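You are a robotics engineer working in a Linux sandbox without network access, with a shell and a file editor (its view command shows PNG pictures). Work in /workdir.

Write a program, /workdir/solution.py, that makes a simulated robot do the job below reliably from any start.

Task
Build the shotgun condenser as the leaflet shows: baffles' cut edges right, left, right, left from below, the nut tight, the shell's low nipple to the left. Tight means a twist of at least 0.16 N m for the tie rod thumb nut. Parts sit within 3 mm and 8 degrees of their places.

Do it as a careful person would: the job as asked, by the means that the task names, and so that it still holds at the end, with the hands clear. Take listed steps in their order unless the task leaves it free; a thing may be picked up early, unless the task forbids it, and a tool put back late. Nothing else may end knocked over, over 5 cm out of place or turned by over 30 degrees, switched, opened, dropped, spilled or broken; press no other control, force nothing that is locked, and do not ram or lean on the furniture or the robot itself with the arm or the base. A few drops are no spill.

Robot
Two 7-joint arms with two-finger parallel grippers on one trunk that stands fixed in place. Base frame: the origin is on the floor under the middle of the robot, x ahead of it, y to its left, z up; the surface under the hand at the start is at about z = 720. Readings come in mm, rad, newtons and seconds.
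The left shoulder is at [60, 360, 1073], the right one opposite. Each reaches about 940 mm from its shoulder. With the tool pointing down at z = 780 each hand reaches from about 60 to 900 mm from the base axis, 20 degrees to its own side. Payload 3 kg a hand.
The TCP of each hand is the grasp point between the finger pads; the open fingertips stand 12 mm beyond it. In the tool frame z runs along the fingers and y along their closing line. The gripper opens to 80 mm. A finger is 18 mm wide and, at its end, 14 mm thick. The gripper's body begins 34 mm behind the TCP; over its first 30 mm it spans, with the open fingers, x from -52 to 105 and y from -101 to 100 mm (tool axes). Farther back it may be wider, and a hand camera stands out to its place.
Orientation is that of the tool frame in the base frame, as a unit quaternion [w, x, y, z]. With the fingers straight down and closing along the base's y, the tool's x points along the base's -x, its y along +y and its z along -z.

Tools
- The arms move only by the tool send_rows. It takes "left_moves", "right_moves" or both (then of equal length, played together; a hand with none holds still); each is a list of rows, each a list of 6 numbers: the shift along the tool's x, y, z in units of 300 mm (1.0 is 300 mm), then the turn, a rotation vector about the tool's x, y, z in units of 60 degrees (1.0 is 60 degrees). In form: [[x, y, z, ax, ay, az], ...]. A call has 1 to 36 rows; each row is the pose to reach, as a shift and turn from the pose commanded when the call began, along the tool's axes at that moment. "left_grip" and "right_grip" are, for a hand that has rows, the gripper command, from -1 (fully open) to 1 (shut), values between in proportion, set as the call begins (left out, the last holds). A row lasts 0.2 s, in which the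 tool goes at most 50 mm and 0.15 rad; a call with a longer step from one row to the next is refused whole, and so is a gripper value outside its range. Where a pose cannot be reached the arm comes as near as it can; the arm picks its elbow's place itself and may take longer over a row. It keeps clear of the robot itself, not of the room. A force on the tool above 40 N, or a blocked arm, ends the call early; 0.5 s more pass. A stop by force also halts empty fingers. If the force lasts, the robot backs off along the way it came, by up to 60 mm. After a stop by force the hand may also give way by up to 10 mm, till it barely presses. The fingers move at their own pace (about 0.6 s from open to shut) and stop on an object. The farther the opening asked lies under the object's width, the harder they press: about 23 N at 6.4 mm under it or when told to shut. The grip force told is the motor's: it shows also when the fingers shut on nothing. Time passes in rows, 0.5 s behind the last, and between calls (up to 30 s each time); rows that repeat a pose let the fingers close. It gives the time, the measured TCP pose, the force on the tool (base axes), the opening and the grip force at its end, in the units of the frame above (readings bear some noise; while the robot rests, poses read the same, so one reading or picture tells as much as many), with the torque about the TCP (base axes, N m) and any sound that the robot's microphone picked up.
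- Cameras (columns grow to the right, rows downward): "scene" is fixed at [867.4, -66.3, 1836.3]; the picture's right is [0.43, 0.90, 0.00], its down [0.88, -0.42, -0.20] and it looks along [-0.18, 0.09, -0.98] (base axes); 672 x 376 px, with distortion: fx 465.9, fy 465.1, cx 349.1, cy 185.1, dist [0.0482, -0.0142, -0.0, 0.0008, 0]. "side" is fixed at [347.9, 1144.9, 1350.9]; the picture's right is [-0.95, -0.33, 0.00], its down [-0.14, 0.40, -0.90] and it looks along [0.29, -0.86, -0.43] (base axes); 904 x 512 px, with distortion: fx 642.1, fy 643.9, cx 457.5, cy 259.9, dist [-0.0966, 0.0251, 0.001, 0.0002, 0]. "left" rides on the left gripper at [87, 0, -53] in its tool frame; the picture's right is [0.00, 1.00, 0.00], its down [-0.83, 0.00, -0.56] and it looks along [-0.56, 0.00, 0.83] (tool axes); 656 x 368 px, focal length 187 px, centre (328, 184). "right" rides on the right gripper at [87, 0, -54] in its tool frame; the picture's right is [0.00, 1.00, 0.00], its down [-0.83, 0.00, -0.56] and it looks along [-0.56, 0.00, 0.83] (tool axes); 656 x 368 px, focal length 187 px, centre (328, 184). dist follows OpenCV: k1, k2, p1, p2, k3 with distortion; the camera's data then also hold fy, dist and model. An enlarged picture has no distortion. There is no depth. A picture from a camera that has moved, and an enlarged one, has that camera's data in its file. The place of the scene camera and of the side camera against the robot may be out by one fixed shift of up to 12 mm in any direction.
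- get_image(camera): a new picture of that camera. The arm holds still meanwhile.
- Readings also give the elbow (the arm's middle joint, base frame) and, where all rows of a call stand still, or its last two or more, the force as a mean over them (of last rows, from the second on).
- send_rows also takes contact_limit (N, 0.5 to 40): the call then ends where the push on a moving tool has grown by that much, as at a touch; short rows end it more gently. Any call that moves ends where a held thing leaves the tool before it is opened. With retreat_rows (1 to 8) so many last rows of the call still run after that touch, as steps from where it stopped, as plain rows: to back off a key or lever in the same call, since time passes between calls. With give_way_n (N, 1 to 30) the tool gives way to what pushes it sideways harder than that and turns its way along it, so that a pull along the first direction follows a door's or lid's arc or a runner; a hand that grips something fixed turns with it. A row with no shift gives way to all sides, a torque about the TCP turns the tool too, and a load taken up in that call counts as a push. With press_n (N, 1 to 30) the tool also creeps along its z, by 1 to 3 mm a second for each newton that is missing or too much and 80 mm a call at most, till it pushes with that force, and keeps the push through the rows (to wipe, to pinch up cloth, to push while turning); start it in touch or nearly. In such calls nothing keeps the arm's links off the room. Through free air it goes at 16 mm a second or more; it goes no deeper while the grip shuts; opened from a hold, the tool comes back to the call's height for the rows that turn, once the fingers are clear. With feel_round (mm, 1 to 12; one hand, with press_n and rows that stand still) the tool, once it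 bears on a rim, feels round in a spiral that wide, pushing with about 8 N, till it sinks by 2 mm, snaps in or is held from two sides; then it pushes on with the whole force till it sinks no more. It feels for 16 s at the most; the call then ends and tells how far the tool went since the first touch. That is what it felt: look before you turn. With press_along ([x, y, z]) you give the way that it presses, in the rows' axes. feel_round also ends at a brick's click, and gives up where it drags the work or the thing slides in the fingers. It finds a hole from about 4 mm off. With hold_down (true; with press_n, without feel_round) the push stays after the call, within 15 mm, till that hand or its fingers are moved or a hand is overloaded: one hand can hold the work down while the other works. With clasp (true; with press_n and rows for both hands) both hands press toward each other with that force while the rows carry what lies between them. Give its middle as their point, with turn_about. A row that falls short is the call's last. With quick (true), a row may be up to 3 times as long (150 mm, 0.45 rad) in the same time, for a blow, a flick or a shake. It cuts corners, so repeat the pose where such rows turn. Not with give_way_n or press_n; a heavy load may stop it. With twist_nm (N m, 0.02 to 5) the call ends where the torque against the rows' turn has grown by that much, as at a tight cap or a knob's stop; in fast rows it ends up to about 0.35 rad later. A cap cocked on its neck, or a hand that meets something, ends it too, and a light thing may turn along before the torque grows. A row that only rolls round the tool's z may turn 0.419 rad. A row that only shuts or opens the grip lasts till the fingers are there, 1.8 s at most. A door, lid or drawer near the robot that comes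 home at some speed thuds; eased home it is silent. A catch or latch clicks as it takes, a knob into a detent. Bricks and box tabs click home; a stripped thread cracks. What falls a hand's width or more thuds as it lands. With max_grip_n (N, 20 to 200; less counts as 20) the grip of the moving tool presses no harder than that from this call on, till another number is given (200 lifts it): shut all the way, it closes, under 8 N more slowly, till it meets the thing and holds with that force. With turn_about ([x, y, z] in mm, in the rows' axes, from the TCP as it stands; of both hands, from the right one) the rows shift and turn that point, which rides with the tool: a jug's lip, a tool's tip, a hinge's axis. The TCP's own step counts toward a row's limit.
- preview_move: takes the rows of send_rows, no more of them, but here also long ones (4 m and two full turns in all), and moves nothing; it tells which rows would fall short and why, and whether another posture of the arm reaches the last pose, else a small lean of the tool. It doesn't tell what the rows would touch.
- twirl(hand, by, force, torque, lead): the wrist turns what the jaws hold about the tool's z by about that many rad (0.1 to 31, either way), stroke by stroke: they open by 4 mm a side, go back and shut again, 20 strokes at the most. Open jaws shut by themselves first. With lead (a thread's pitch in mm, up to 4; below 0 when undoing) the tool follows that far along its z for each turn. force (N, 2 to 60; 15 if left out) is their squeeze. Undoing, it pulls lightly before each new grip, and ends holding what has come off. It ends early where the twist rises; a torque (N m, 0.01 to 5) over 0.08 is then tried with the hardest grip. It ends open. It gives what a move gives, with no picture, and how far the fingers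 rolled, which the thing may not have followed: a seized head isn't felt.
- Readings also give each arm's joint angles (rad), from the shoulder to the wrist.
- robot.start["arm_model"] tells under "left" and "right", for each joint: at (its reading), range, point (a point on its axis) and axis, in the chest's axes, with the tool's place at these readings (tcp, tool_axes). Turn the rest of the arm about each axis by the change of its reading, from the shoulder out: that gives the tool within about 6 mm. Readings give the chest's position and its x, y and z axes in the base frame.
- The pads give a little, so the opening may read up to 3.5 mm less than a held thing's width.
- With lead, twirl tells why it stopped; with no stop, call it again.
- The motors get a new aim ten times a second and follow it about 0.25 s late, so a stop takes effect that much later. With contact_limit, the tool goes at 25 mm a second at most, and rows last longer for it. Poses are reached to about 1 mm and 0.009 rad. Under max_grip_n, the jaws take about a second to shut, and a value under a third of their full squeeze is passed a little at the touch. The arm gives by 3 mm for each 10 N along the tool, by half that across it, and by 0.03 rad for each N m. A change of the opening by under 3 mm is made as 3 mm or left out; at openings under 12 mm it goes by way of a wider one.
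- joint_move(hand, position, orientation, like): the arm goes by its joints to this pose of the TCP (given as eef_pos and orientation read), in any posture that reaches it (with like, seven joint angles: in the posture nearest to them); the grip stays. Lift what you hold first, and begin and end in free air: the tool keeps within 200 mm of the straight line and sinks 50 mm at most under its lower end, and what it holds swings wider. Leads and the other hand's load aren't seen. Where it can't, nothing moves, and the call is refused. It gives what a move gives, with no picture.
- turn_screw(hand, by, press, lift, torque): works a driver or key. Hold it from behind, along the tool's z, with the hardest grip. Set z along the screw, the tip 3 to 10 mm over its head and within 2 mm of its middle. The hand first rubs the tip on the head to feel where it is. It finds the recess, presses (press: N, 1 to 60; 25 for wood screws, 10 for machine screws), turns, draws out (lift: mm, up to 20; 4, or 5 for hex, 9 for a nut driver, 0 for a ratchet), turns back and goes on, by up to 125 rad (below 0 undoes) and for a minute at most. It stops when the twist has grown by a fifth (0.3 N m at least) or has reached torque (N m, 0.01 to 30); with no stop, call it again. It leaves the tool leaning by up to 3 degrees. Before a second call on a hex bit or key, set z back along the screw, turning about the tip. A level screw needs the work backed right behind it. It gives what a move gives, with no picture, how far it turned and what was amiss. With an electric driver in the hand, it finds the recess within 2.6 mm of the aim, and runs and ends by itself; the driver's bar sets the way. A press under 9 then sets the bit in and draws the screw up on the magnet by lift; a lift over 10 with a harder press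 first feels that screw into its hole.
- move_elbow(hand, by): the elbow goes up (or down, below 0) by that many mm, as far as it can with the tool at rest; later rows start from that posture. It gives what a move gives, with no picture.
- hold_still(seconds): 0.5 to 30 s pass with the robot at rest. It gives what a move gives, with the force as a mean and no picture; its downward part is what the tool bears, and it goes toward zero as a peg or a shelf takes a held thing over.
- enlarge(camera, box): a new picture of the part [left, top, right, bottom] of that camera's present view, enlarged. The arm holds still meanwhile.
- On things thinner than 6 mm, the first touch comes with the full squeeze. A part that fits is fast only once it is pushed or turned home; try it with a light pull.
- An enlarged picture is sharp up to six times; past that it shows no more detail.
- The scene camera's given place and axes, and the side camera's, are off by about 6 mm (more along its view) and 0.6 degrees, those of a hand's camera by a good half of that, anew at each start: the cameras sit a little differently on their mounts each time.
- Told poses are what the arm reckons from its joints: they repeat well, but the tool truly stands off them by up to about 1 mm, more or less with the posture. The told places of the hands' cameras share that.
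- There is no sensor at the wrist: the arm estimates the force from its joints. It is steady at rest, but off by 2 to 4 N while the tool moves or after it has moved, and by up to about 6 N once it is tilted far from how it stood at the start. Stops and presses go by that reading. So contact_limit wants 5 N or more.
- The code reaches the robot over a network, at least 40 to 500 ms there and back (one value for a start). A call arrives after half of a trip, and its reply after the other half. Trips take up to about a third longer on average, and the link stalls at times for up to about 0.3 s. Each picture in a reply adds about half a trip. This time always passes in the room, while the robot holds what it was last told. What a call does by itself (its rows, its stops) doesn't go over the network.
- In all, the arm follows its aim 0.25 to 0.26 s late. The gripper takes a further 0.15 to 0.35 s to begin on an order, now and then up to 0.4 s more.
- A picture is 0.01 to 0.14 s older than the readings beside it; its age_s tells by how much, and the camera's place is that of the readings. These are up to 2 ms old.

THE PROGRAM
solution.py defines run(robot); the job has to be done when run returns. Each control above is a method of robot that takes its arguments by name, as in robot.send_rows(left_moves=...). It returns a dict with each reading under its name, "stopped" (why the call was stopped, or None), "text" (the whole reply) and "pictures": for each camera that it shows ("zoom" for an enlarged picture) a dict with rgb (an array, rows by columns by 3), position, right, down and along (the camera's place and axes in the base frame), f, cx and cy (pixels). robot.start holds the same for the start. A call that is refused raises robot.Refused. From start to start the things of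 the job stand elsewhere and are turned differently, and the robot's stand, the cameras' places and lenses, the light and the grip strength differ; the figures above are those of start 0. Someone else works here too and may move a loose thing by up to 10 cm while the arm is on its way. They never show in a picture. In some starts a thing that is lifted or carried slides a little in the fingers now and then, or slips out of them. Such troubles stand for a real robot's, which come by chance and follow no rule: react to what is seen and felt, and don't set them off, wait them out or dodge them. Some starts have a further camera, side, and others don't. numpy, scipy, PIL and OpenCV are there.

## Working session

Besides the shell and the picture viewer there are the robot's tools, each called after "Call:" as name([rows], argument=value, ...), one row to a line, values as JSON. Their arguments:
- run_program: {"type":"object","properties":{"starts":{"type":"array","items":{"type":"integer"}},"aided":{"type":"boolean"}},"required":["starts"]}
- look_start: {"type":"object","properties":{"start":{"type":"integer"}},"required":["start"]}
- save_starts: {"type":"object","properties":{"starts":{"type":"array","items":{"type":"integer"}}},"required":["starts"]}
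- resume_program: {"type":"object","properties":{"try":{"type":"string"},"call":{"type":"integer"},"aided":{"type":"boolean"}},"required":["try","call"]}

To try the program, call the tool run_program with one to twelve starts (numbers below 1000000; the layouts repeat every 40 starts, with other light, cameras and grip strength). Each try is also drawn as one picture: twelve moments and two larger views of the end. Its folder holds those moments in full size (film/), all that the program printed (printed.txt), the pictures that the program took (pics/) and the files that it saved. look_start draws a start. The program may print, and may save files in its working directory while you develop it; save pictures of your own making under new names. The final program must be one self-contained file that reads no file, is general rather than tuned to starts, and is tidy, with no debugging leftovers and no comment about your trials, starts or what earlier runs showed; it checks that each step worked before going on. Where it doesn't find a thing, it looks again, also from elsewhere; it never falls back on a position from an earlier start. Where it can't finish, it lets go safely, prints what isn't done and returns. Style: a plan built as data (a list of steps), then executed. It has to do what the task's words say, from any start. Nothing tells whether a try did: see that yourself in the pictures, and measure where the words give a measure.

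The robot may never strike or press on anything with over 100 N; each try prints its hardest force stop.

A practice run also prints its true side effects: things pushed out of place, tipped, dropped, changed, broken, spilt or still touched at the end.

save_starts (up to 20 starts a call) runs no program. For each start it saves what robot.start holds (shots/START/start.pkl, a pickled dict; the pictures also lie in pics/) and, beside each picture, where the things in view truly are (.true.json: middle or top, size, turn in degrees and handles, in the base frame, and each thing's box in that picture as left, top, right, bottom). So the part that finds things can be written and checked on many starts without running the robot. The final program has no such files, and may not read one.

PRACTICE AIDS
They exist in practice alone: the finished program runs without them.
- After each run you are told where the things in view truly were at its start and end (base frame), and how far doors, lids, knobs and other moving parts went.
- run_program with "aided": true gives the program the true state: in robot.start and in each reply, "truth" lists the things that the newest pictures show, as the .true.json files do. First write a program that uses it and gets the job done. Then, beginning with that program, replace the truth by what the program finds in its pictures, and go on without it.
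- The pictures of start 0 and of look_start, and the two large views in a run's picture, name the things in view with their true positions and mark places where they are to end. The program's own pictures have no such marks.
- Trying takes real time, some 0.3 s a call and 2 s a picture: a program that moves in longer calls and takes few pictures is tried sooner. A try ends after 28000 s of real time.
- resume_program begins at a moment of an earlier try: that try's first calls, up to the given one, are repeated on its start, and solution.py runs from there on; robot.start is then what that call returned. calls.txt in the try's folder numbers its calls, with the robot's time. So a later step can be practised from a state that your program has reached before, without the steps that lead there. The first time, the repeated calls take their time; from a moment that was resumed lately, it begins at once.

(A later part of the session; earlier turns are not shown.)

```bash
cd /workdir && grep -h -e MISHAP -e 'SEAT FAILED' runs/012_start*/notes.txt /dev/null | cut -c1-150 | awk '{$1="";$2="";$3="";print}' | sort | uniq -c; for s in 0 1 4 5 6 7 10 16 17 19 21 23; do echo -n "$s: "; grep STEP runs/012_start$s/notes.txt | tail -1; done; grep -h NUT runs/012_start*/notes.txt | cut -c1-330; grep -h twirl runs/012_start*/notes.txt | cut -c1-400
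```

```text
      1    MISHAP stopped in row 1 (left hand): the force on the tool passed its limit at 40 N (the readings are from after the stop); the comma
      2    MISHAP stopped in row 6 (left hand): the held thing left the tool; the commanded pose is now the measured one
      1    MISHAP stopped in row 8 (left hand): the held thing left the tool; the commanded pose is now the measured one
      1    MISHAP stopped in row 9 (right hand): the held thing left the tool; the commanded pose is now the measured one
      1    MISHAP the baffle is no longer where it was
      7    MISHAP the fingers met something on their way down
      1    MISHAP the part cannot be set down as it is held
      1    MISHAP the part does not keep still over its place
     12    MISHAP the part has not gone on
     29    MISHAP the part is not to be seen in the fingers
      1    MISHAP the spacer is no longer where it was
      4    MISHAP the thumb nut is no longer where it was
0:  426.2 c367 p113 STEP thumb nut
1:  964.5 c609 p175 STEP cone
4:  381.0 c330 p105 STEP baffle 4, cut edge left
5:  263.5 c205 p74 STEP baffle 2, cut edge left
6:  221.4 c177 p71 STEP baffle 1, cut edge right
7:  230.8 c173 p66 STEP baffle 1, cut edge right
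10:  841.5 c501 p135 STEP cone
16:   67.6 c58 p39 STEP tube 1
17:  264.6 c236 p84 STEP spacer 2
19:   62.0 c58 p39 STEP tube 1
21:  292.4 c212 p78 STEP baffle 2, cut edge left
23:  393.6 c290 p94 STEP baffle 4, cut edge left
 829.4 c515 p157 NUT open+ 35.2 0.0 1:0.19 ["right joints allow a turn about the tool's z of: [2.967, -3.665]", 'stops so far: 1, the hardest at 40 N'] 3:0.16 ["right joints allow a turn about the tool's z of: [2.967, -3.84]", 'stops so far: 1, the hardest at 40 N'] 4:0.06 ["right joints allow a turn about the tool's z of: [2.96
 842.7 c530 p157 NUT shut+ 22.0 19.9 0:0.07 ["right joints allow a turn about the tool's z of: [2.967, -3.84]", 'stops so far: 1, the hardest at 40 N'] 1:0.11 ["right joints allow a turn about the tool's z of: [2.967, -3.84]", 'stops so far: 1, the hardest at 40 N'] 2:0.11 ["right joints allow a turn about the tool's z of: [2.96
 846.4 c534 p157 NUT open- 34.0 0.0 -1:0.03 ["right joints allow a turn about the tool's z of: [2.443, -4.363]", 'stops so far: 1, the hardest at 40 N'] -3:0.12 ["right joints allow a turn about the tool's z of: [2.443, -4.189]", 'stops so far: 1, the hardest at 40 N'] -4:0.11 ["right joints allow a turn about the tool's z of: [
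 861.6 c551 p157 NUT shut- 21.6 19.9 -0:0.15 ["right joints allow a turn about the tool's z of: [2.443, -4.189]", 'stops so far: 1, the hardest at 40 N'] -1:0.01 ["right joints allow a turn about the tool's z of: [2.443, -4.189]", 'stops so far: 1, the hardest at 40 N'] -2:0.17 ["right joints allow a turn about the tool's z of: 
 870.2 c552 p157 NUT twist_nm 38.26 [0.12, 0.1, 0.28] stopped in row 27 (right hand): the torque grew by the amount asked; the commanded pose is now the measured one
 714.5 c421 p123 NUT open+ 34.7 0.0 2:-0.11 ["right joints allow a turn about the tool's z of: [1.745, -5.236]"] 3:-0.06 ["right joints allow a turn about the tool's z of: [1.745, -5.236]"] 4:-0.09 ["right joints allow a turn about the tool's z of: [1.571, -5.236]"]
 728.8 c436 p123 NUT shut+ 21.6 22.8 0:-0.07 ["right joints allow a turn about the tool's z of: [1.571, -5.236]"] 1:0.11 ["right joints allow a turn about the tool's z of: [1.571, -5.411]"] 2:0.15 ["right joints allow a turn about the tool's z of: [1.571, -5.411]"] 3:0.17 ["right joints allow a turn about the tool's z of: [1.571
 732.9 c440 p123 NUT open- 33.6 0.1 -1:0.03 ["right joints allow a turn about the tool's z of: [1.222, -5.76]"] -3:0.02 ["right joints allow a turn about the tool's z of: [1.222, -5.76]"] -5:-0.03 ["right joints allow a turn about the tool's z of: [1.222, -5.76]"]
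 749.0 c457 p123 NUT shut- 21.6 22.9 0:-0.04 ["right joints allow a turn about the tool's z of: [1.222, -5.76]"] -1:-0.19 ["right joints allow a turn about the tool's z of: [1.222, -5.76]"] -1:-0.24 ["right joints allow a turn about the tool's z of: [1.222, -5.76]"] -3:-0.22 ["right joints allow a turn about the tool's z of: [1.
 760.1 c458 p123 NUT twist_nm 53.56 [-0.27, 0.03, 0.09] None
 713.9 c510 p157 twirl [0.4 -0.0 159.2 -137.2 -115.8 -0.6] 34.8 ['stops so far: 1, the hardest at 40 N', 'fingers rolled: 17.977', 'strokes: 7']
 783.1 c511 p157 twirl [0.4 -1.4 158.4 137.8 115.7 0.8] 34.8 ['stops so far: 1, the hardest at 40 N', 'fingers rolled: 18.85', 'strokes: 7']
 826.8 c512 p157 STOP twirl the twist at the wrist rose to the torque asked for
 826.8 c512 p157 twirl [-0.1 -0.6 158.7 -79.7 159.9 0.5] 35.2 ['stops so far: 1, the hardest at 40 N', 'fingers rolled: 4.102', 'strokes: 5', 'stopped: the twist at the wrist rose to the torque asked for']
 615.2 c416 p123 twirl [0.2 0.5 159.1 -148.0 -101.5 0.1] 35.3 ['fingers rolled: 18.151', 'strokes: 7']
 676.3 c417 p123 twirl [0.4 -0.3 158.3 -148.5 -100.1 -0.5] 35.0 ['fingers rolled: 15.708', 'strokes: 6']
 711.7 c418 p123 STOP twirl the twist at the wrist rose to the torque asked for
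 711.7 c418 p123 twirl [0.4 -0.5 158.9 -45.4 -173.6 -0.9] 34.7 ['fingers rolled: 4.677', 'strokes: 4', 'stopped: the twist at the wrist rose to the torque asked for']
```

```bash
cd /workdir && for s in 0 4 5 6 7 17 21 23; do echo == $s; grep -e MISHAP -e STEP -e choose runs/012_start$s/notes.txt | grep -B2 MISHAP | cut -c1-200 | head -14; done
```

```text
== 0
 426.2 c367 p113 choose 7.46 right [-150.5 -310.1 0.3 -3.0 -0.7 -0.1] pick [-0.14 0.74 -2.96] hold [0.0 0.0 17.0 0.0 180.0 0.0] drop [30.00 -0.00 0.00] 144.5 True 35.0
 431.1 c369 p114 choose 7.36 right [-152.6 -309.8 0.0 -3.0 -0.7 -2.5] pick [-2.53 0.74 -2.96] hold [0.0 0.0 17.0 0.0 180.0 0.0] drop [30.00 -0.00 0.00] 144.5 True 35.0
 437.6 c372 p114 MISHAP stopped in row 9 (right hand): the held thing left the tool; the commanded pose is now the measured one
 441.5 c378 p117 choose 5.12 right [-202.3 -298.3 -12.0 0.0 0.0 -0.0] pick [-0.00 -0.00 0.00] hold [0.0 0.0 17.0 0.0 180.0 0.0] drop [30.00 -0.00 0.00] 144.5 True 35.0
 446.2 c380 p118 MISHAP the thumb nut is no longer where it was
 450.4 c385 p121 choose 5.12 right [-203.8 -298.8 -12.1 -0.0 -0.0 -0.0] pick [-0.00 0.00 -0.00] hold [0.0 0.0 17.0 0.0 180.0 0.0] drop [30.00 -0.00 0.00] 144.5 True 35.0
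 454.9 c387 p122 MISHAP the thumb nut is no longer where it was
 458.7 c392 p125 choose 5.12 right [-203.7 -298.6 -12.1 -0.0 -0.0 -0.0] pick [-0.00 0.00 -0.00] hold [0.0 0.0 17.0 0.0 180.0 0.0] drop [30.00 -0.00 0.00] 144.5 True 35.0
 463.3 c394 p126 MISHAP the thumb nut is no longer where it was
 467.1 c399 p129 choose 5.12 right [-203.8 -298.8 -12.1 -0.0 -0.0 0.0] pick [0.00 0.00 -0.00] hold [0.0 0.0 17.0 0.0 180.0 0.0] drop [30.00 -0.00 0.00] 144.5 True 35.0
 471.7 c401 p130 MISHAP the thumb nut is no longer where it was
== 4
 101.5 c84 p46 STEP tube 2
 101.5 c84 p46 choose 14.67 left [79.6 239.8 0.0 -0.0 0.0 0.0] pick [-15.00 -0.00 -0.00] hold [0.0 0.0 101.0 23.5 178.5 0.0] drop [-60.00 -0.00 0.00] 33.5 True 24.7
 129.4 c103 p51 MISHAP the part is not to be seen in the fingers
--
 319.9 c272 p91 STEP baffle 3, cut edge right
 319.9 c272 p91 choose 5.68 left [-1.1 374.8 12.0 -0.0 0.0 -179.8] pick [-89.84 -0.00 -0.00] hold [0.0 0.0 5.0 127.3 -127.3 -0.0] drop [-90.00 -0.00 0.00] 125.0 True 61.7
 344.0 c292 p96 MISHAP the part has not gone on
--
 381.0 c330 p105 STEP baffle 4, cut edge left
 381.0 c330 p105 choose 11.98 left [-0.9 294.8 12.0 -0.0 0.0 0.2] pick [-74.80 0.00 -0.00] hold [0.0 0.0 5.0 109.6 142.8 0.0] drop [-75.00 -0.00 0.00] 125.0 True 61.7
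 390.7 c333 p106 MISHAP the fingers met something on their way down
 393.1 c334 p106 choose 11.98 left [-0.4 294.4 12.7 -0.0 -0.0 0.1] pick [-74.93 0.00 0.00] hold [0.0 0.0 5.0 109.6 142.8 0.0] drop [-75.00 -0.00 0.00] 125.0 True 61.7
 413.8 c356 p112 MISHAP the part is not to be seen in the fingers
 425.6 c372 p116 MISHAP the part is not to be seen in the fingers
== 5
 263.5 c205 p74 STEP baffle 2, cut edge left
 263.5 c205 p74 choose 11.3 left [-0.4 135.2 12.1 -0.0 -0.0 0.1] pick [-74.94 0.00 0.00] hold [0.0 0.0 5.0 109.6 142.8 0.0] drop [-75.00 -0.00 0.00] 125.0 True 61.7
 290.4 c227 p80 MISHAP the part is not to be seen in the fingers
 303.7 c243 p84 MISHAP the part is not to be seen in the fingers
 317.4 c259 p88 MISHAP the part is not to be seen in the fingers
 331.0 c275 p92 MISHAP the part is not to be seen in the fingers
 344.5 c291 p96 MISHAP the part is not to be seen in the fingers
== 6
 132.9 c107 p53 STEP tube 3
 132.9 c107 p53 choose 7.83 left [81.2 239.6 -0.0 0.0 -0.0 -0.0] pick [-15.00 -0.00 0.00] hold [0.0 0.0 101.0 23.5 178.5 0.0] drop [30.00 -0.00 0.00] 33.5 True 24.7
 144.7 c112 p54 MISHAP stopped in row 6 (left hand): the held thing left the tool; the commanded pose is now the measured one
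--
 221.4 c177 p71 STEP baffle 1, cut edge right
 221.4 c177 p71 choose 5.37 left [1.4 214.7 12.2 0.0 0.0 -180.0] pick [-89.98 -0.00 0.00] hold [0.0 0.0 5.0 127.3 -127.3 -0.0] drop [-90.00 -0.00 0.00] 125.0 True 61.7
 237.5 c187 p74 MISHAP the part is not to be seen in the fingers
 245.2 c199 p77 MISHAP the part is not to be seen in the fingers
 249.4 c207 p79 MISHAP the part is not to be seen in the fingers
 253.7 c215 p81 MISHAP the part is not to be seen in the fingers
 257.9 c223 p83 MISHAP the part is not to be seen in the fingers
== 7
 198.8 c146 p60 STEP spacer 1
 198.8 c146 p60 choose -7.54 left [-79.5 214.0 0.0 -0.0 -0.0 -0.0] pick [-30.00 0.00 0.00] hold [0.0 0.0 17.0 46.6 173.9 0.0] drop [-0.00 -0.00 0.00] 140.5 True 26.4
 218.1 c158 p63 MISHAP the part has not gone on
 230.8 c173 p66 STEP baffle 1, cut edge right
 230.8 c173 p66 choose 4.47 left [0.3 215.1 12.1 0.0 0.0 -179.9] pick [-89.90 -0.00 0.00] hold [0.0 0.0 5.0 127.3 -127.3 -0.0] drop [-90.00 -0.00 0.00] 125.0 True 61.7
 251.9 c191 p71 MISHAP the part cannot be set down as it is held
 261.7 c207 p75 MISHAP the part is not to be seen in the fingers
 266.6 c215 p77 MISHAP the part is not to be seen in the fingers
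 271.3 c223 p79 MISHAP the part is not to be seen in the fingers
 276.1 c231 p81 MISHAP the part is not to be seen in the fingers
== 17
  98.3 c79 p44 STEP tube 2
  98.3 c79 p44 choose 15.22 left [80.2 360.2 -0.1 0.0 -0.0 -0.0] pick [-0.00 0.00 0.00] hold [0.0 0.0 101.0 0.0 180.0 0.0] drop [-60.00 -0.00 0.00] 33.5 True 24.7
 127.4 c98 p49 MISHAP the part has not gone on
 139.4 c115 p53 MISHAP the part is not to be seen in the fingers
--
 205.9 c183 p69 STEP spacer 1
 205.9 c183 p69 choose -9.98 left [-47.1 150.9 0.0 0.0 0.0 -0.0] pick [-15.00 -0.00 0.00] hold [0.0 0.0 17.0 23.5 178.5 0.0] drop [0.00 -0.00 0.00] 140.5 True 26.4
 211.6 c185 p70 MISHAP the spacer is no longer where it was
--
 264.6 c236 p84 STEP spacer 2
 264.6 c236 p84 choose 5.09 left [70.7 461.6 -12.0 -0.0 -0.0 -0.0] pick [15.00 0.00 -0.00] hold [0.0 0.0 17.0 23.5 -178.5 -0.0] drop [0.00 -0.00 0.00] 140.5 True 26.4
 274.9 c239 p85 MISHAP the fingers met something on their way down
 277.1 c240 p85 choose 5.09 left [69.8 461.6 -11.7 -0.0 -0.0 0.0] pick [15.00 0.00 -0.00] hold [0.0 0.0 17.0 23.5 -178.5 -0.0] drop [0.00 -0.00 0.00] 140.5 True 26.4
 282.2 c243 p86 MISHAP the fingers met something on their way down
== 21
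 256.2 c187 p72 STEP spacer 2
 256.2 c187 p72 choose 5.38 left [17.5 447.1 -12.0 -0.0 -0.0 -0.0] pick [-0.00 0.00 -0.00] hold [0.0 0.0 17.0 0.0 180.0 0.0] drop [0.00 -0.00 0.00] 140.5 True 26.4
 267.8 c190 p73 MISHAP the fingers met something on their way down
--
 292.4 c212 p78 STEP baffle 2, cut edge left
 292.4 c212 p78 choose 13.28 left [-0.0 134.7 12.2 -0.0 -0.0 0.0] pick [-74.98 0.00 0.00] hold [0.0 0.0 5.0 109.6 142.8 0.0] drop [-75.00 -0.00 0.00] 125.0 True 61.7
 319.2 c232 p83 MISHAP the part has not gone on
 333.9 c248 p87 MISHAP the part is not to be seen in the fingers
 348.2 c264 p91 MISHAP the part is not to be seen in the fingers
 362.4 c280 p95 MISHAP the part is not to be seen in the fingers
 377.0 c296 p99 MISHAP the part is not to be seen in the fingers
== 23
  60.2 c58 p39 STEP tube 1
  60.2 c58 p39 choose 21.23 left [80.0 360.6 -0.0 -0.0 0.0 -0.0] pick [-0.00 8.00 -0.00] hold [2.4 0.0 101.4 0.0 172.0 0.0] drop [15.00 8.00 0.00] 33.5 True 24.7
  81.0 c63 p40 MISHAP stopped in row 8 (left hand): the held thing left the tool; the commanded pose is now the measured one
--
 393.6 c290 p94 STEP baffle 4, cut edge left
 393.6 c290 p94 choose 23.66 left [0.1 135.6 12.0 -0.0 0.0 0.0] pick [-74.99 8.00 -0.00] hold [-0.1 0.5 5.0 105.6 137.6 -7.4] drop [-75.00 8.00 -0.00] 125.0 True 61.7
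 416.4 c306 p98 MISHAP the part has not gone on
 428.8 c320 p101 MISHAP the part has not gone on
 441.3 c334 p104 MISHAP the part has not gone on
 453.6 c348 p107 MISHAP the part has not gone on
 466.4 c364 p111 MISHAP the part is not to be seen in the fingers
```

```bash
cd /workdir && for d in 011_start3 012_start1 012_start10; do echo == $d; grep -v -e TILES -e wall -e NUT runs/$d/notes.txt | awk '/STEP thumb nut/,/STEP shell/' | cut -c1-220; done; cat runs/01[12]_start*/notes.txt | grep confirm | awk '{k=$5; s=$6; if ($5=="tube"&&$6=="sheet"||$5=="thumb"){k=$5$6; s=$7}; printf "%s %.1f\n",k,s}' | sort | uniq -c | awk '{printf "%s:%s x%s  ",$2,$3,$1} END{print ""}'
```

```text
== 011_start3
 574.8 c401 p119 STEP thumb nut
 574.8 c401 p119 choose 5.65 right [-28.1 -378.9 0.3 -1.9 -1.5 1.6] pick [-13.41 1.95 -1.46] hold [0.0 0.0 17.0 23.5 178.5 0.0] drop [30.00 -0.00 0.00] 144.5 True 34.6
 581.6 c403 p120 confirm thumb nut 0.7 [-28.1 -378.9 0.3 -1.9 -1.5 1.6] -> [-29.0 -379.5 -0.0 -1.9 -1.5 -2.8]
 581.6 c403 p120 choose 5.82 right [-29.0 -379.5 -0.0 -1.9 -1.5 -2.8] pick [-17.80 1.95 -1.46] hold [0.0 0.0 17.0 23.5 178.5 0.0] drop [30.00 -0.00 0.00] 144.5 True 34.6
 587.1 c405 p120 gap 22.3 27.6
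 591.8 c409 p121 fits 0.65[-1.6 0.1 1.2 -0.3 0.5 -0.0] 0.70[-2.0 0.0 1.5 -0.6 0.8 -0.0] 0.69[-2.0 0.0 1.5 -0.6 0.8 0.0]
 591.8 c409 p121 base 0.7 [0.11 0.42 -0.60] [0.03 -0.07 -0.07]
 591.8 c409 p121 miss [3.03 1.06 4.67] [0.25 1.26 -0.13]
 595.1 c413 p122 fits 0.70[0.2 0.0 -0.2 -0.0 0.0 -0.0] 0.70[0.2 0.0 -0.2 0.0 0.1 -0.0] 0.69[0.2 0.0 -0.2 -0.1 0.0 -0.2]
 595.1 c413 p122 base 0.69 [0.25 0.65 -0.60] [0.01 -0.06 -0.11]
 595.1 c413 p122 miss [-0.13 -0.27 0.86] [0.08 0.22 -0.06]
 599.6 c414 p122 lowered 0.0 [0.1, -0.9, 1.4]
 599.6 c417 p123 fits 0.69[-0.1 -0.0 0.0 0.1 -0.5 0.1] 0.69[-0.2 -0.0 0.1 0.0 -0.6 -0.0] 0.70[-0.2 -0.0 0.1 0.0 -0.6 0.0]
 599.6 c417 p123 base 0.67 [0.15 0.24 -0.19] [0.03 -0.09 -0.05]
 599.6 c417 p123 before release [1.19 0.58 -1.14] [-0.09 -0.82 -0.21]
 664.5 c418 p123 twirl [-0.4 0.3 160.8 148.2 101.7 0.7] 35.3 None ['fingers rolled: 18.151', 'strokes: 7'] [0.24, -0.15, 0.07] [-1.2, -0.9, -1.5]
 726.1 c421 p124 twirl [-0.4 -0.4 159.1 139.1 113.8 0.0] 35.3 None ['fingers rolled: 15.533', 'strokes: 6'] [0.41, 0.14, 0.15] [-0.7, -2.4, -0.4]
 775.3 c424 p125 STOP twirl the twist at the wrist rose to the torque asked for
 775.3 c424 p125 twirl [0.5 0.0 159.3 20.8 178.6 -0.6] 35.6 the twist at the wrist rose to the torque asked for ['fingers rolled: 7.435', 'strokes: 5', 'stopped: the twist at the wrist rose to the torque asked for'] [0.2
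 803.2 c427 p126 STOP twirl the twist at the wrist rose to the torque asked for
 803.2 c427 p126 twirl [-0.3 0.0 159.7 -100.1 149.5 -0.6] 34.6 the twist at the wrist rose to the torque asked for ['fingers rolled: 1.641', 'strokes: 4', 'stopped: the twist at the wrist rose to the torque asked for'] [
 868.4 c430 p127 twirl [-0.3 -0.2 158.9 -140.2 -112.4 0.5] 34.2 None ['fingers rolled: 15.533', 'strokes: 7'] [0.17, 0.07, 0.07] [0.2, -1.6, -0.9]
 939.5 c433 p128 twirl [-0.2 0.3 159.2 -140.5 -112.0 -0.4] 35.3 None ['fingers rolled: 15.708', 'strokes: 6'] [0.2, -0.09, -0.07] [-2.4, -0.5, -0.9]
 943.7 c440 p130 base 0.75 [0.02 0.02 -0.70] [-0.05 -0.08 0.08]
 943.7 c440 p130 seat [(0.6, -2), (0.53, -1), (0.48, -3), (0.26, -4)] 0.58 [0.3 0.4 -0.5 -0.3 -0.5 -0.0]
 943.7 c440 p130 STEP shell
== 012_start1
 632.0 c497 p154 STEP thumb nut
 632.0 c497 p154 choose 5.41 right [-46.1 -330.8 -0.0 -0.0 -0.0 0.0] pick [15.00 0.00 -0.00] hold [0.0 0.0 17.0 23.5 -178.5 -0.0] drop [30.00 -0.00 0.00] 144.5 True 35.0
 638.4 c499 p155 confirm thumb nut 0.86 [-46.1 -330.8 -0.0 -0.0 -0.0 0.0] -> [-46.8 -331.2 -0.4 0.0 -0.0 0.0]
 642.6 c501 p155 gap 21.6 20.0
 647.5 c505 p156 fits 0.84[0.2 0.5 -0.7 0.0 -0.3 0.0] 0.84[0.2 0.5 -0.7 0.0 -0.4 0.0] 0.86[0.2 0.5 -0.7 0.0 -0.4 -0.3]
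 647.5 c505 p156 base 0.71 [0.46 -0.10 -0.88] [0.05 -0.08 -0.04]
 647.5 c505 p156 miss [0.43 -0.64 7.46] [0.02 0.04 -0.41]
 652.1 c506 p156 lowered -0.0 [-3.4, -2.2, 2.7]
 652.1 c509 p157 fits 0.80[0.2 -0.0 0.1 -0.0 -0.1 -0.0] 0.80[0.2 -0.0 0.1 -0.1 -0.1 -0.0] 0.77[0.2 -0.0 0.1 -0.0 -0.2 -0.2]
 652.1 c509 p157 base 0.7 [0.20 -0.16 -0.30] [0.02 -0.07 -0.08]
 652.1 c509 p157 before release [-0.38 -0.22 -0.79] [0.04 0.05 0.10]
 713.9 c510 p157 twirl [0.4 -0.0 159.2 -137.2 -115.8 -0.6] 34.8 ['stops so far: 1, the hardest at 40 N', 'fingers rolled: 17.977', 'strokes: 7']
 783.1 c511 p157 twirl [0.4 -1.4 158.4 137.8 115.7 0.8] 34.8 ['stops so far: 1, the hardest at 40 N', 'fingers rolled: 18.85', 'strokes: 7']
 826.8 c512 p157 STOP twirl the twist at the wrist rose to the torque asked for
 826.8 c512 p157 twirl [-0.1 -0.6 158.7 -79.7 159.9 0.5] 35.2 ['stops so far: 1, the hardest at 40 N', 'fingers rolled: 4.102', 'strokes: 5', 'stopped: the twist at the wrist rose to the torque asked for']
 870.2 c552 p157 STOP send_rows stopped in row 27 (right hand): the torque grew by the amount asked; t
 873.3 c557 p158 base 0.74 [0.05 0.03 -0.46] [0.04 -0.04 -0.05]
 873.3 c557 p158 seat 0.70[-0.1 -0.1 -0.2 0.0 -0.4 -0.0] 0.70[-0.1 -0.1 -0.2 0.0 -0.4 -0.0]
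 873.3 c557 p158 STEP shell
== 012_start10
 531.1 c403 p120 STEP thumb nut
 531.1 c403 p120 choose 4.31 right [-66.5 -350.0 -0.0 -0.0 -0.0 -0.0] pick [-15.00 0.00 -0.00] hold [0.0 0.0 17.0 23.5 178.5 0.0] drop [30.00 -0.00 0.00] 144.5 True 35.0
 537.6 c405 p121 confirm thumb nut 0.85 [-66.5 -350.0 -0.0 -0.0 -0.0 -0.0] -> [-66.7 -350.8 -0.6 -0.0 -0.0 0.0]
 542.0 c407 p121 gap 22.1 23.4
 546.1 c411 p122 fits 0.79[-0.0 0.5 0.2 -0.2 0.0 0.0] 0.79[0.0 0.5 0.2 -0.3 -0.0 0.0] 0.80[0.0 0.5 0.2 -0.4 -0.0 -0.5]
 546.1 c411 p122 base 0.7 [0.33 0.56 -0.81] [-0.01 -0.05 -0.11]
 546.1 c411 p122 miss [-0.78 0.29 8.81] [0.43 0.03 -0.03]
 550.2 c412 p122 lowered 0.0 [0.3, 0.7, 2.4]
 550.2 c415 p123 fits 0.76[0.0 -0.0 -0.0 -0.1 0.1 -0.0] 0.76[0.0 0.0 -0.0 -0.1 0.1 0.0] 0.76[0.0 0.0 -0.0 -0.1 0.1 -0.2]
 550.2 c415 p123 base 0.66 [0.41 0.38 -0.70] [0.04 -0.08 -0.05]
 550.2 c415 p123 before release [0.17 -0.22 0.09] [-0.29 0.13 -0.07]
 615.2 c416 p123 twirl [0.2 0.5 159.1 -148.0 -101.5 0.1] 35.3 ['fingers rolled: 18.151', 'strokes: 7']
 676.3 c417 p123 twirl [0.4 -0.3 158.3 -148.5 -100.1 -0.5] 35.0 ['fingers rolled: 15.708', 'strokes: 6']
 711.7 c418 p123 STOP twirl the twist at the wrist rose to the torque asked for
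 711.7 c418 p123 twirl [0.4 -0.5 158.9 -45.4 -173.6 -0.9] 34.7 ['fingers rolled: 4.677', 'strokes: 4', 'stopped: the twist at the wrist rose to the torque asked for']
 763.0 c463 p124 base 0.71 [0.78 0.08 -0.56] [-0.02 -0.04 0.04]
 763.0 c463 p124 seat 0.66[-0.2 -0.1 -0.6 -0.2 0.2 -0.0] 0.66[-0.2 -0.1 -0.7 -0.2 0.2 -0.0]
 763.0 c463 p124 STEP shell
baffle:0.1 x3  baffle:0.2 x1  baffle:0.7 x1  baffle:0.8 x36  baffle:0.9 x28  baffle:1.0 x35  cone:0.2 x3  cone:0.3 x1  cone:0.7 x3  cone:0.8 x7  cone:0.9 x5  cone:1.0 x2  shell:0.1 x1  shell:0.2 x1  shell:0.3 x1  shell:0.4 x1  shell:0.6 x2  shell:0.7 x7  shell:0.8 x11  shell:0.9 x1  spacer:0.0 x1  spacer:0.4 x2  spacer:0.5 x2  spacer:0.6 x3  spacer:0.7 x1  spacer:0.8 x21  spacer:0.9 x90  spacer:1.0 x8  thumbnut:0.4 x4  thumbnut:0.7 x2  thumbnut:0.8 x16  thumbnut:0.9 x6  tube:0.1 x1  tube:0.2 x1  tube:0.8 x32  tube:0.9 x83  tubesheet:0.9 x5  tubesheet:1.0 x15  
```

```bash
cd /workdir && grep -n -A14 'def screw_on' bak/src_011/80_plan.py; grep -A0 twirl runs/011_start3/notes.txt | cut -c1-420; grep -i -e crack -e sound -e strip -r runs/011_start3/*.txt | head; ls runs/011_start3; tail -30 runs/011_start3/calls.txt | cut -c1-200; for s in 1 10; do grep NUT runs/012_start$s/notes.txt | sed 's/\["right joints[^]]*\]"[^]]*\]//g' | cut -c1-400; done
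```

```text
68:    def screw_on(self, step):
69-        self.fetch(step)
70-        hand = self.hand
71-        part = self.lower([step.target])
72-        for _ in range(6):
73-            reply = self.robot.twirl(hand=hand.side, by=31, force=15, torque=0.22, lead=0.8)
74-            hand.follow(reply)
75-            note("twirl", show(hand.pose), hand.gap, reply["stopped"], [l for l in reply["text"].splitlines() if not l.startswith(("left_", "right_", "chest", "clock"))], reply[hand.side + "_moment"], reply[hand.side + "_force"])  #dev
76-            self.look(np.concatenate([around(part.cloud, 12), part.cloud - 14 * Z]), tiles=2)  #dev
77-            if hand.pose[2, 3] - self.carry.hold[2, 3] < step.target.seat[2, 3] + 1 and _ > 1:
78-                break
79-        return self.let_go(part)
80-
81-    def perform(self, step):
82-        for _ in range(ATTEMPTS):
 664.5 c418 p123 twirl [-0.4 0.3 160.8 148.2 101.7 0.7] 35.3 None ['fingers rolled: 18.151', 'strokes: 7'] [0.24, -0.15, 0.07] [-1.2, -0.9, -1.5]
--
 726.1 c421 p124 twirl [-0.4 -0.4 159.1 139.1 113.8 0.0] 35.3 None ['fingers rolled: 15.533', 'strokes: 6'] [0.41, 0.14, 0.15] [-0.7, -2.4, -0.4]
--
 775.3 c424 p125 STOP twirl the twist at the wrist rose to the torque asked for
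 775.3 c424 p125 twirl [0.5 0.0 159.3 20.8 178.6 -0.6] 35.6 the twist at the wrist rose to the torque asked for ['fingers rolled: 7.435', 'strokes: 5', 'stopped: the twist at the wrist rose to the torque asked for'] [0.25, -0.12, -0.01] [-2.0, -2.5, -0.9]
--
 803.2 c427 p126 STOP twirl the twist at the wrist rose to the torque asked for
 803.2 c427 p126 twirl [-0.3 0.0 159.7 -100.1 149.5 -0.6] 34.6 the twist at the wrist rose to the torque asked for ['fingers rolled: 1.641', 'strokes: 4', 'stopped: the twist at the wrist rose to the torque asked for'] [0.29, 0.18, -0.01] [1.1, -2.1, -0.6]
--
 868.4 c430 p127 twirl [-0.3 -0.2 158.9 -140.2 -112.4 0.5] 34.2 None ['fingers rolled: 15.533', 'strokes: 7'] [0.17, 0.07, 0.07] [0.2, -1.6, -0.9]
--
 939.5 c433 p128 twirl [-0.2 0.3 159.2 -140.5 -112.0 -0.4] 35.3 None ['fingers rolled: 15.708', 'strokes: 6'] [0.2, -0.09, -0.07] [-2.4, -0.5, -0.9]
calls.txt
film
film.png
log.pkl
notes.txt
pics
printed.txt
solution.py
states.pkl
450 965.4 s enlarge
451 965.9 s enlarge
452 966.4 s enlarge
453 975.3 s send_rows
454 980.8 s send_rows
455 981.1 s enlarge
456 981.6 s enlarge
457 982.2 s enlarge
458 984.9 s send_rows
459 986.6 s send_rows
460 987.0 s enlarge
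461 987.5 s enlarge
462 993.2 s send_rows
463 993.6 s enlarge
464 996.8 s send_rows
465 998.2 s send_rows
466 1003.0 s send_rows
467 1003.4 s enlarge
468 1003.9 s enlarge
469 1004.4 s enlarge
470 1010.4 s send_rows
471 1010.8 s enlarge
472 1011.3 s enlarge
473 1011.9 s enlarge
474 1014.1 s send_rows
475 1015.8 s send_rows
476 1016.1 s enlarge
477 1016.7 s enlarge
478 1017.2 s enlarge
479 1022.0 s send_rows
 829.4 c515 p157 NUT open+ 35.2 0.0 1:0.19  3:0.16  4:0.06 
 842.7 c530 p157 NUT shut+ 22.0 19.9 0:0.07  1:0.11  2:0.11  3:0.28  4:0.25  5:0.31  6:0.17  8:0.17  10:0.20  12:0.27  14:0.26  19:0.23  24:0.26  29:0.20 
 846.4 c534 p157 NUT open- 34.0 0.0 -1:0.03  -3:0.12  -4:0.11 
 861.6 c551 p157 NUT shut- 21.6 19.9 -0:0.15  -1:0.01  -2:0.17  -3:0.17  -4:0.19  -5:0.19  -6:0.16  -8:0.01  -10:0.03  -12:-0.04  -14:0.05  -19:0.03  -24:0.01  -29:0.07  -44:0.14  -59:0.19 
 870.2 c552 p157 NUT twist_nm 38.26 [0.12, 0.1, 0.28] stopped in row 27 (right hand): the torque grew by the amount asked; the commanded pose is now the measured one
 714.5 c421 p123 NUT open+ 34.7 0.0 2:-0.11  3:-0.06  4:-0.09 
 728.8 c436 p123 NUT shut+ 21.6 22.8 0:-0.07  1:0.11  2:0.15  3:0.17  4:0.09  5:0.09  6:0.12  8:0.09  10:0.05  12:0.04  14:-0.01  19:-0.11  24:0.11  29:0.25 
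 732.9 c440 p123 NUT open- 33.6 0.1 -1:0.03  -3:0.02  -5:-0.03 
 749.0 c457 p123 NUT shut- 21.6 22.9 0:-0.04  -1:-0.19  -1:-0.24  -3:-0.22  -4:-0.19  -5:-0.26  -5:-0.25  -8:-0.21  -10:-0.23  -12:-0.30  -13:-0.30  -19:-0.19  -24:-0.22  -29:-0.09  -44:-0.06  -59:-0.03 
 760.1 c458 p123 NUT twist_nm 53.56 [-0.27, 0.03, 0.09] None
```

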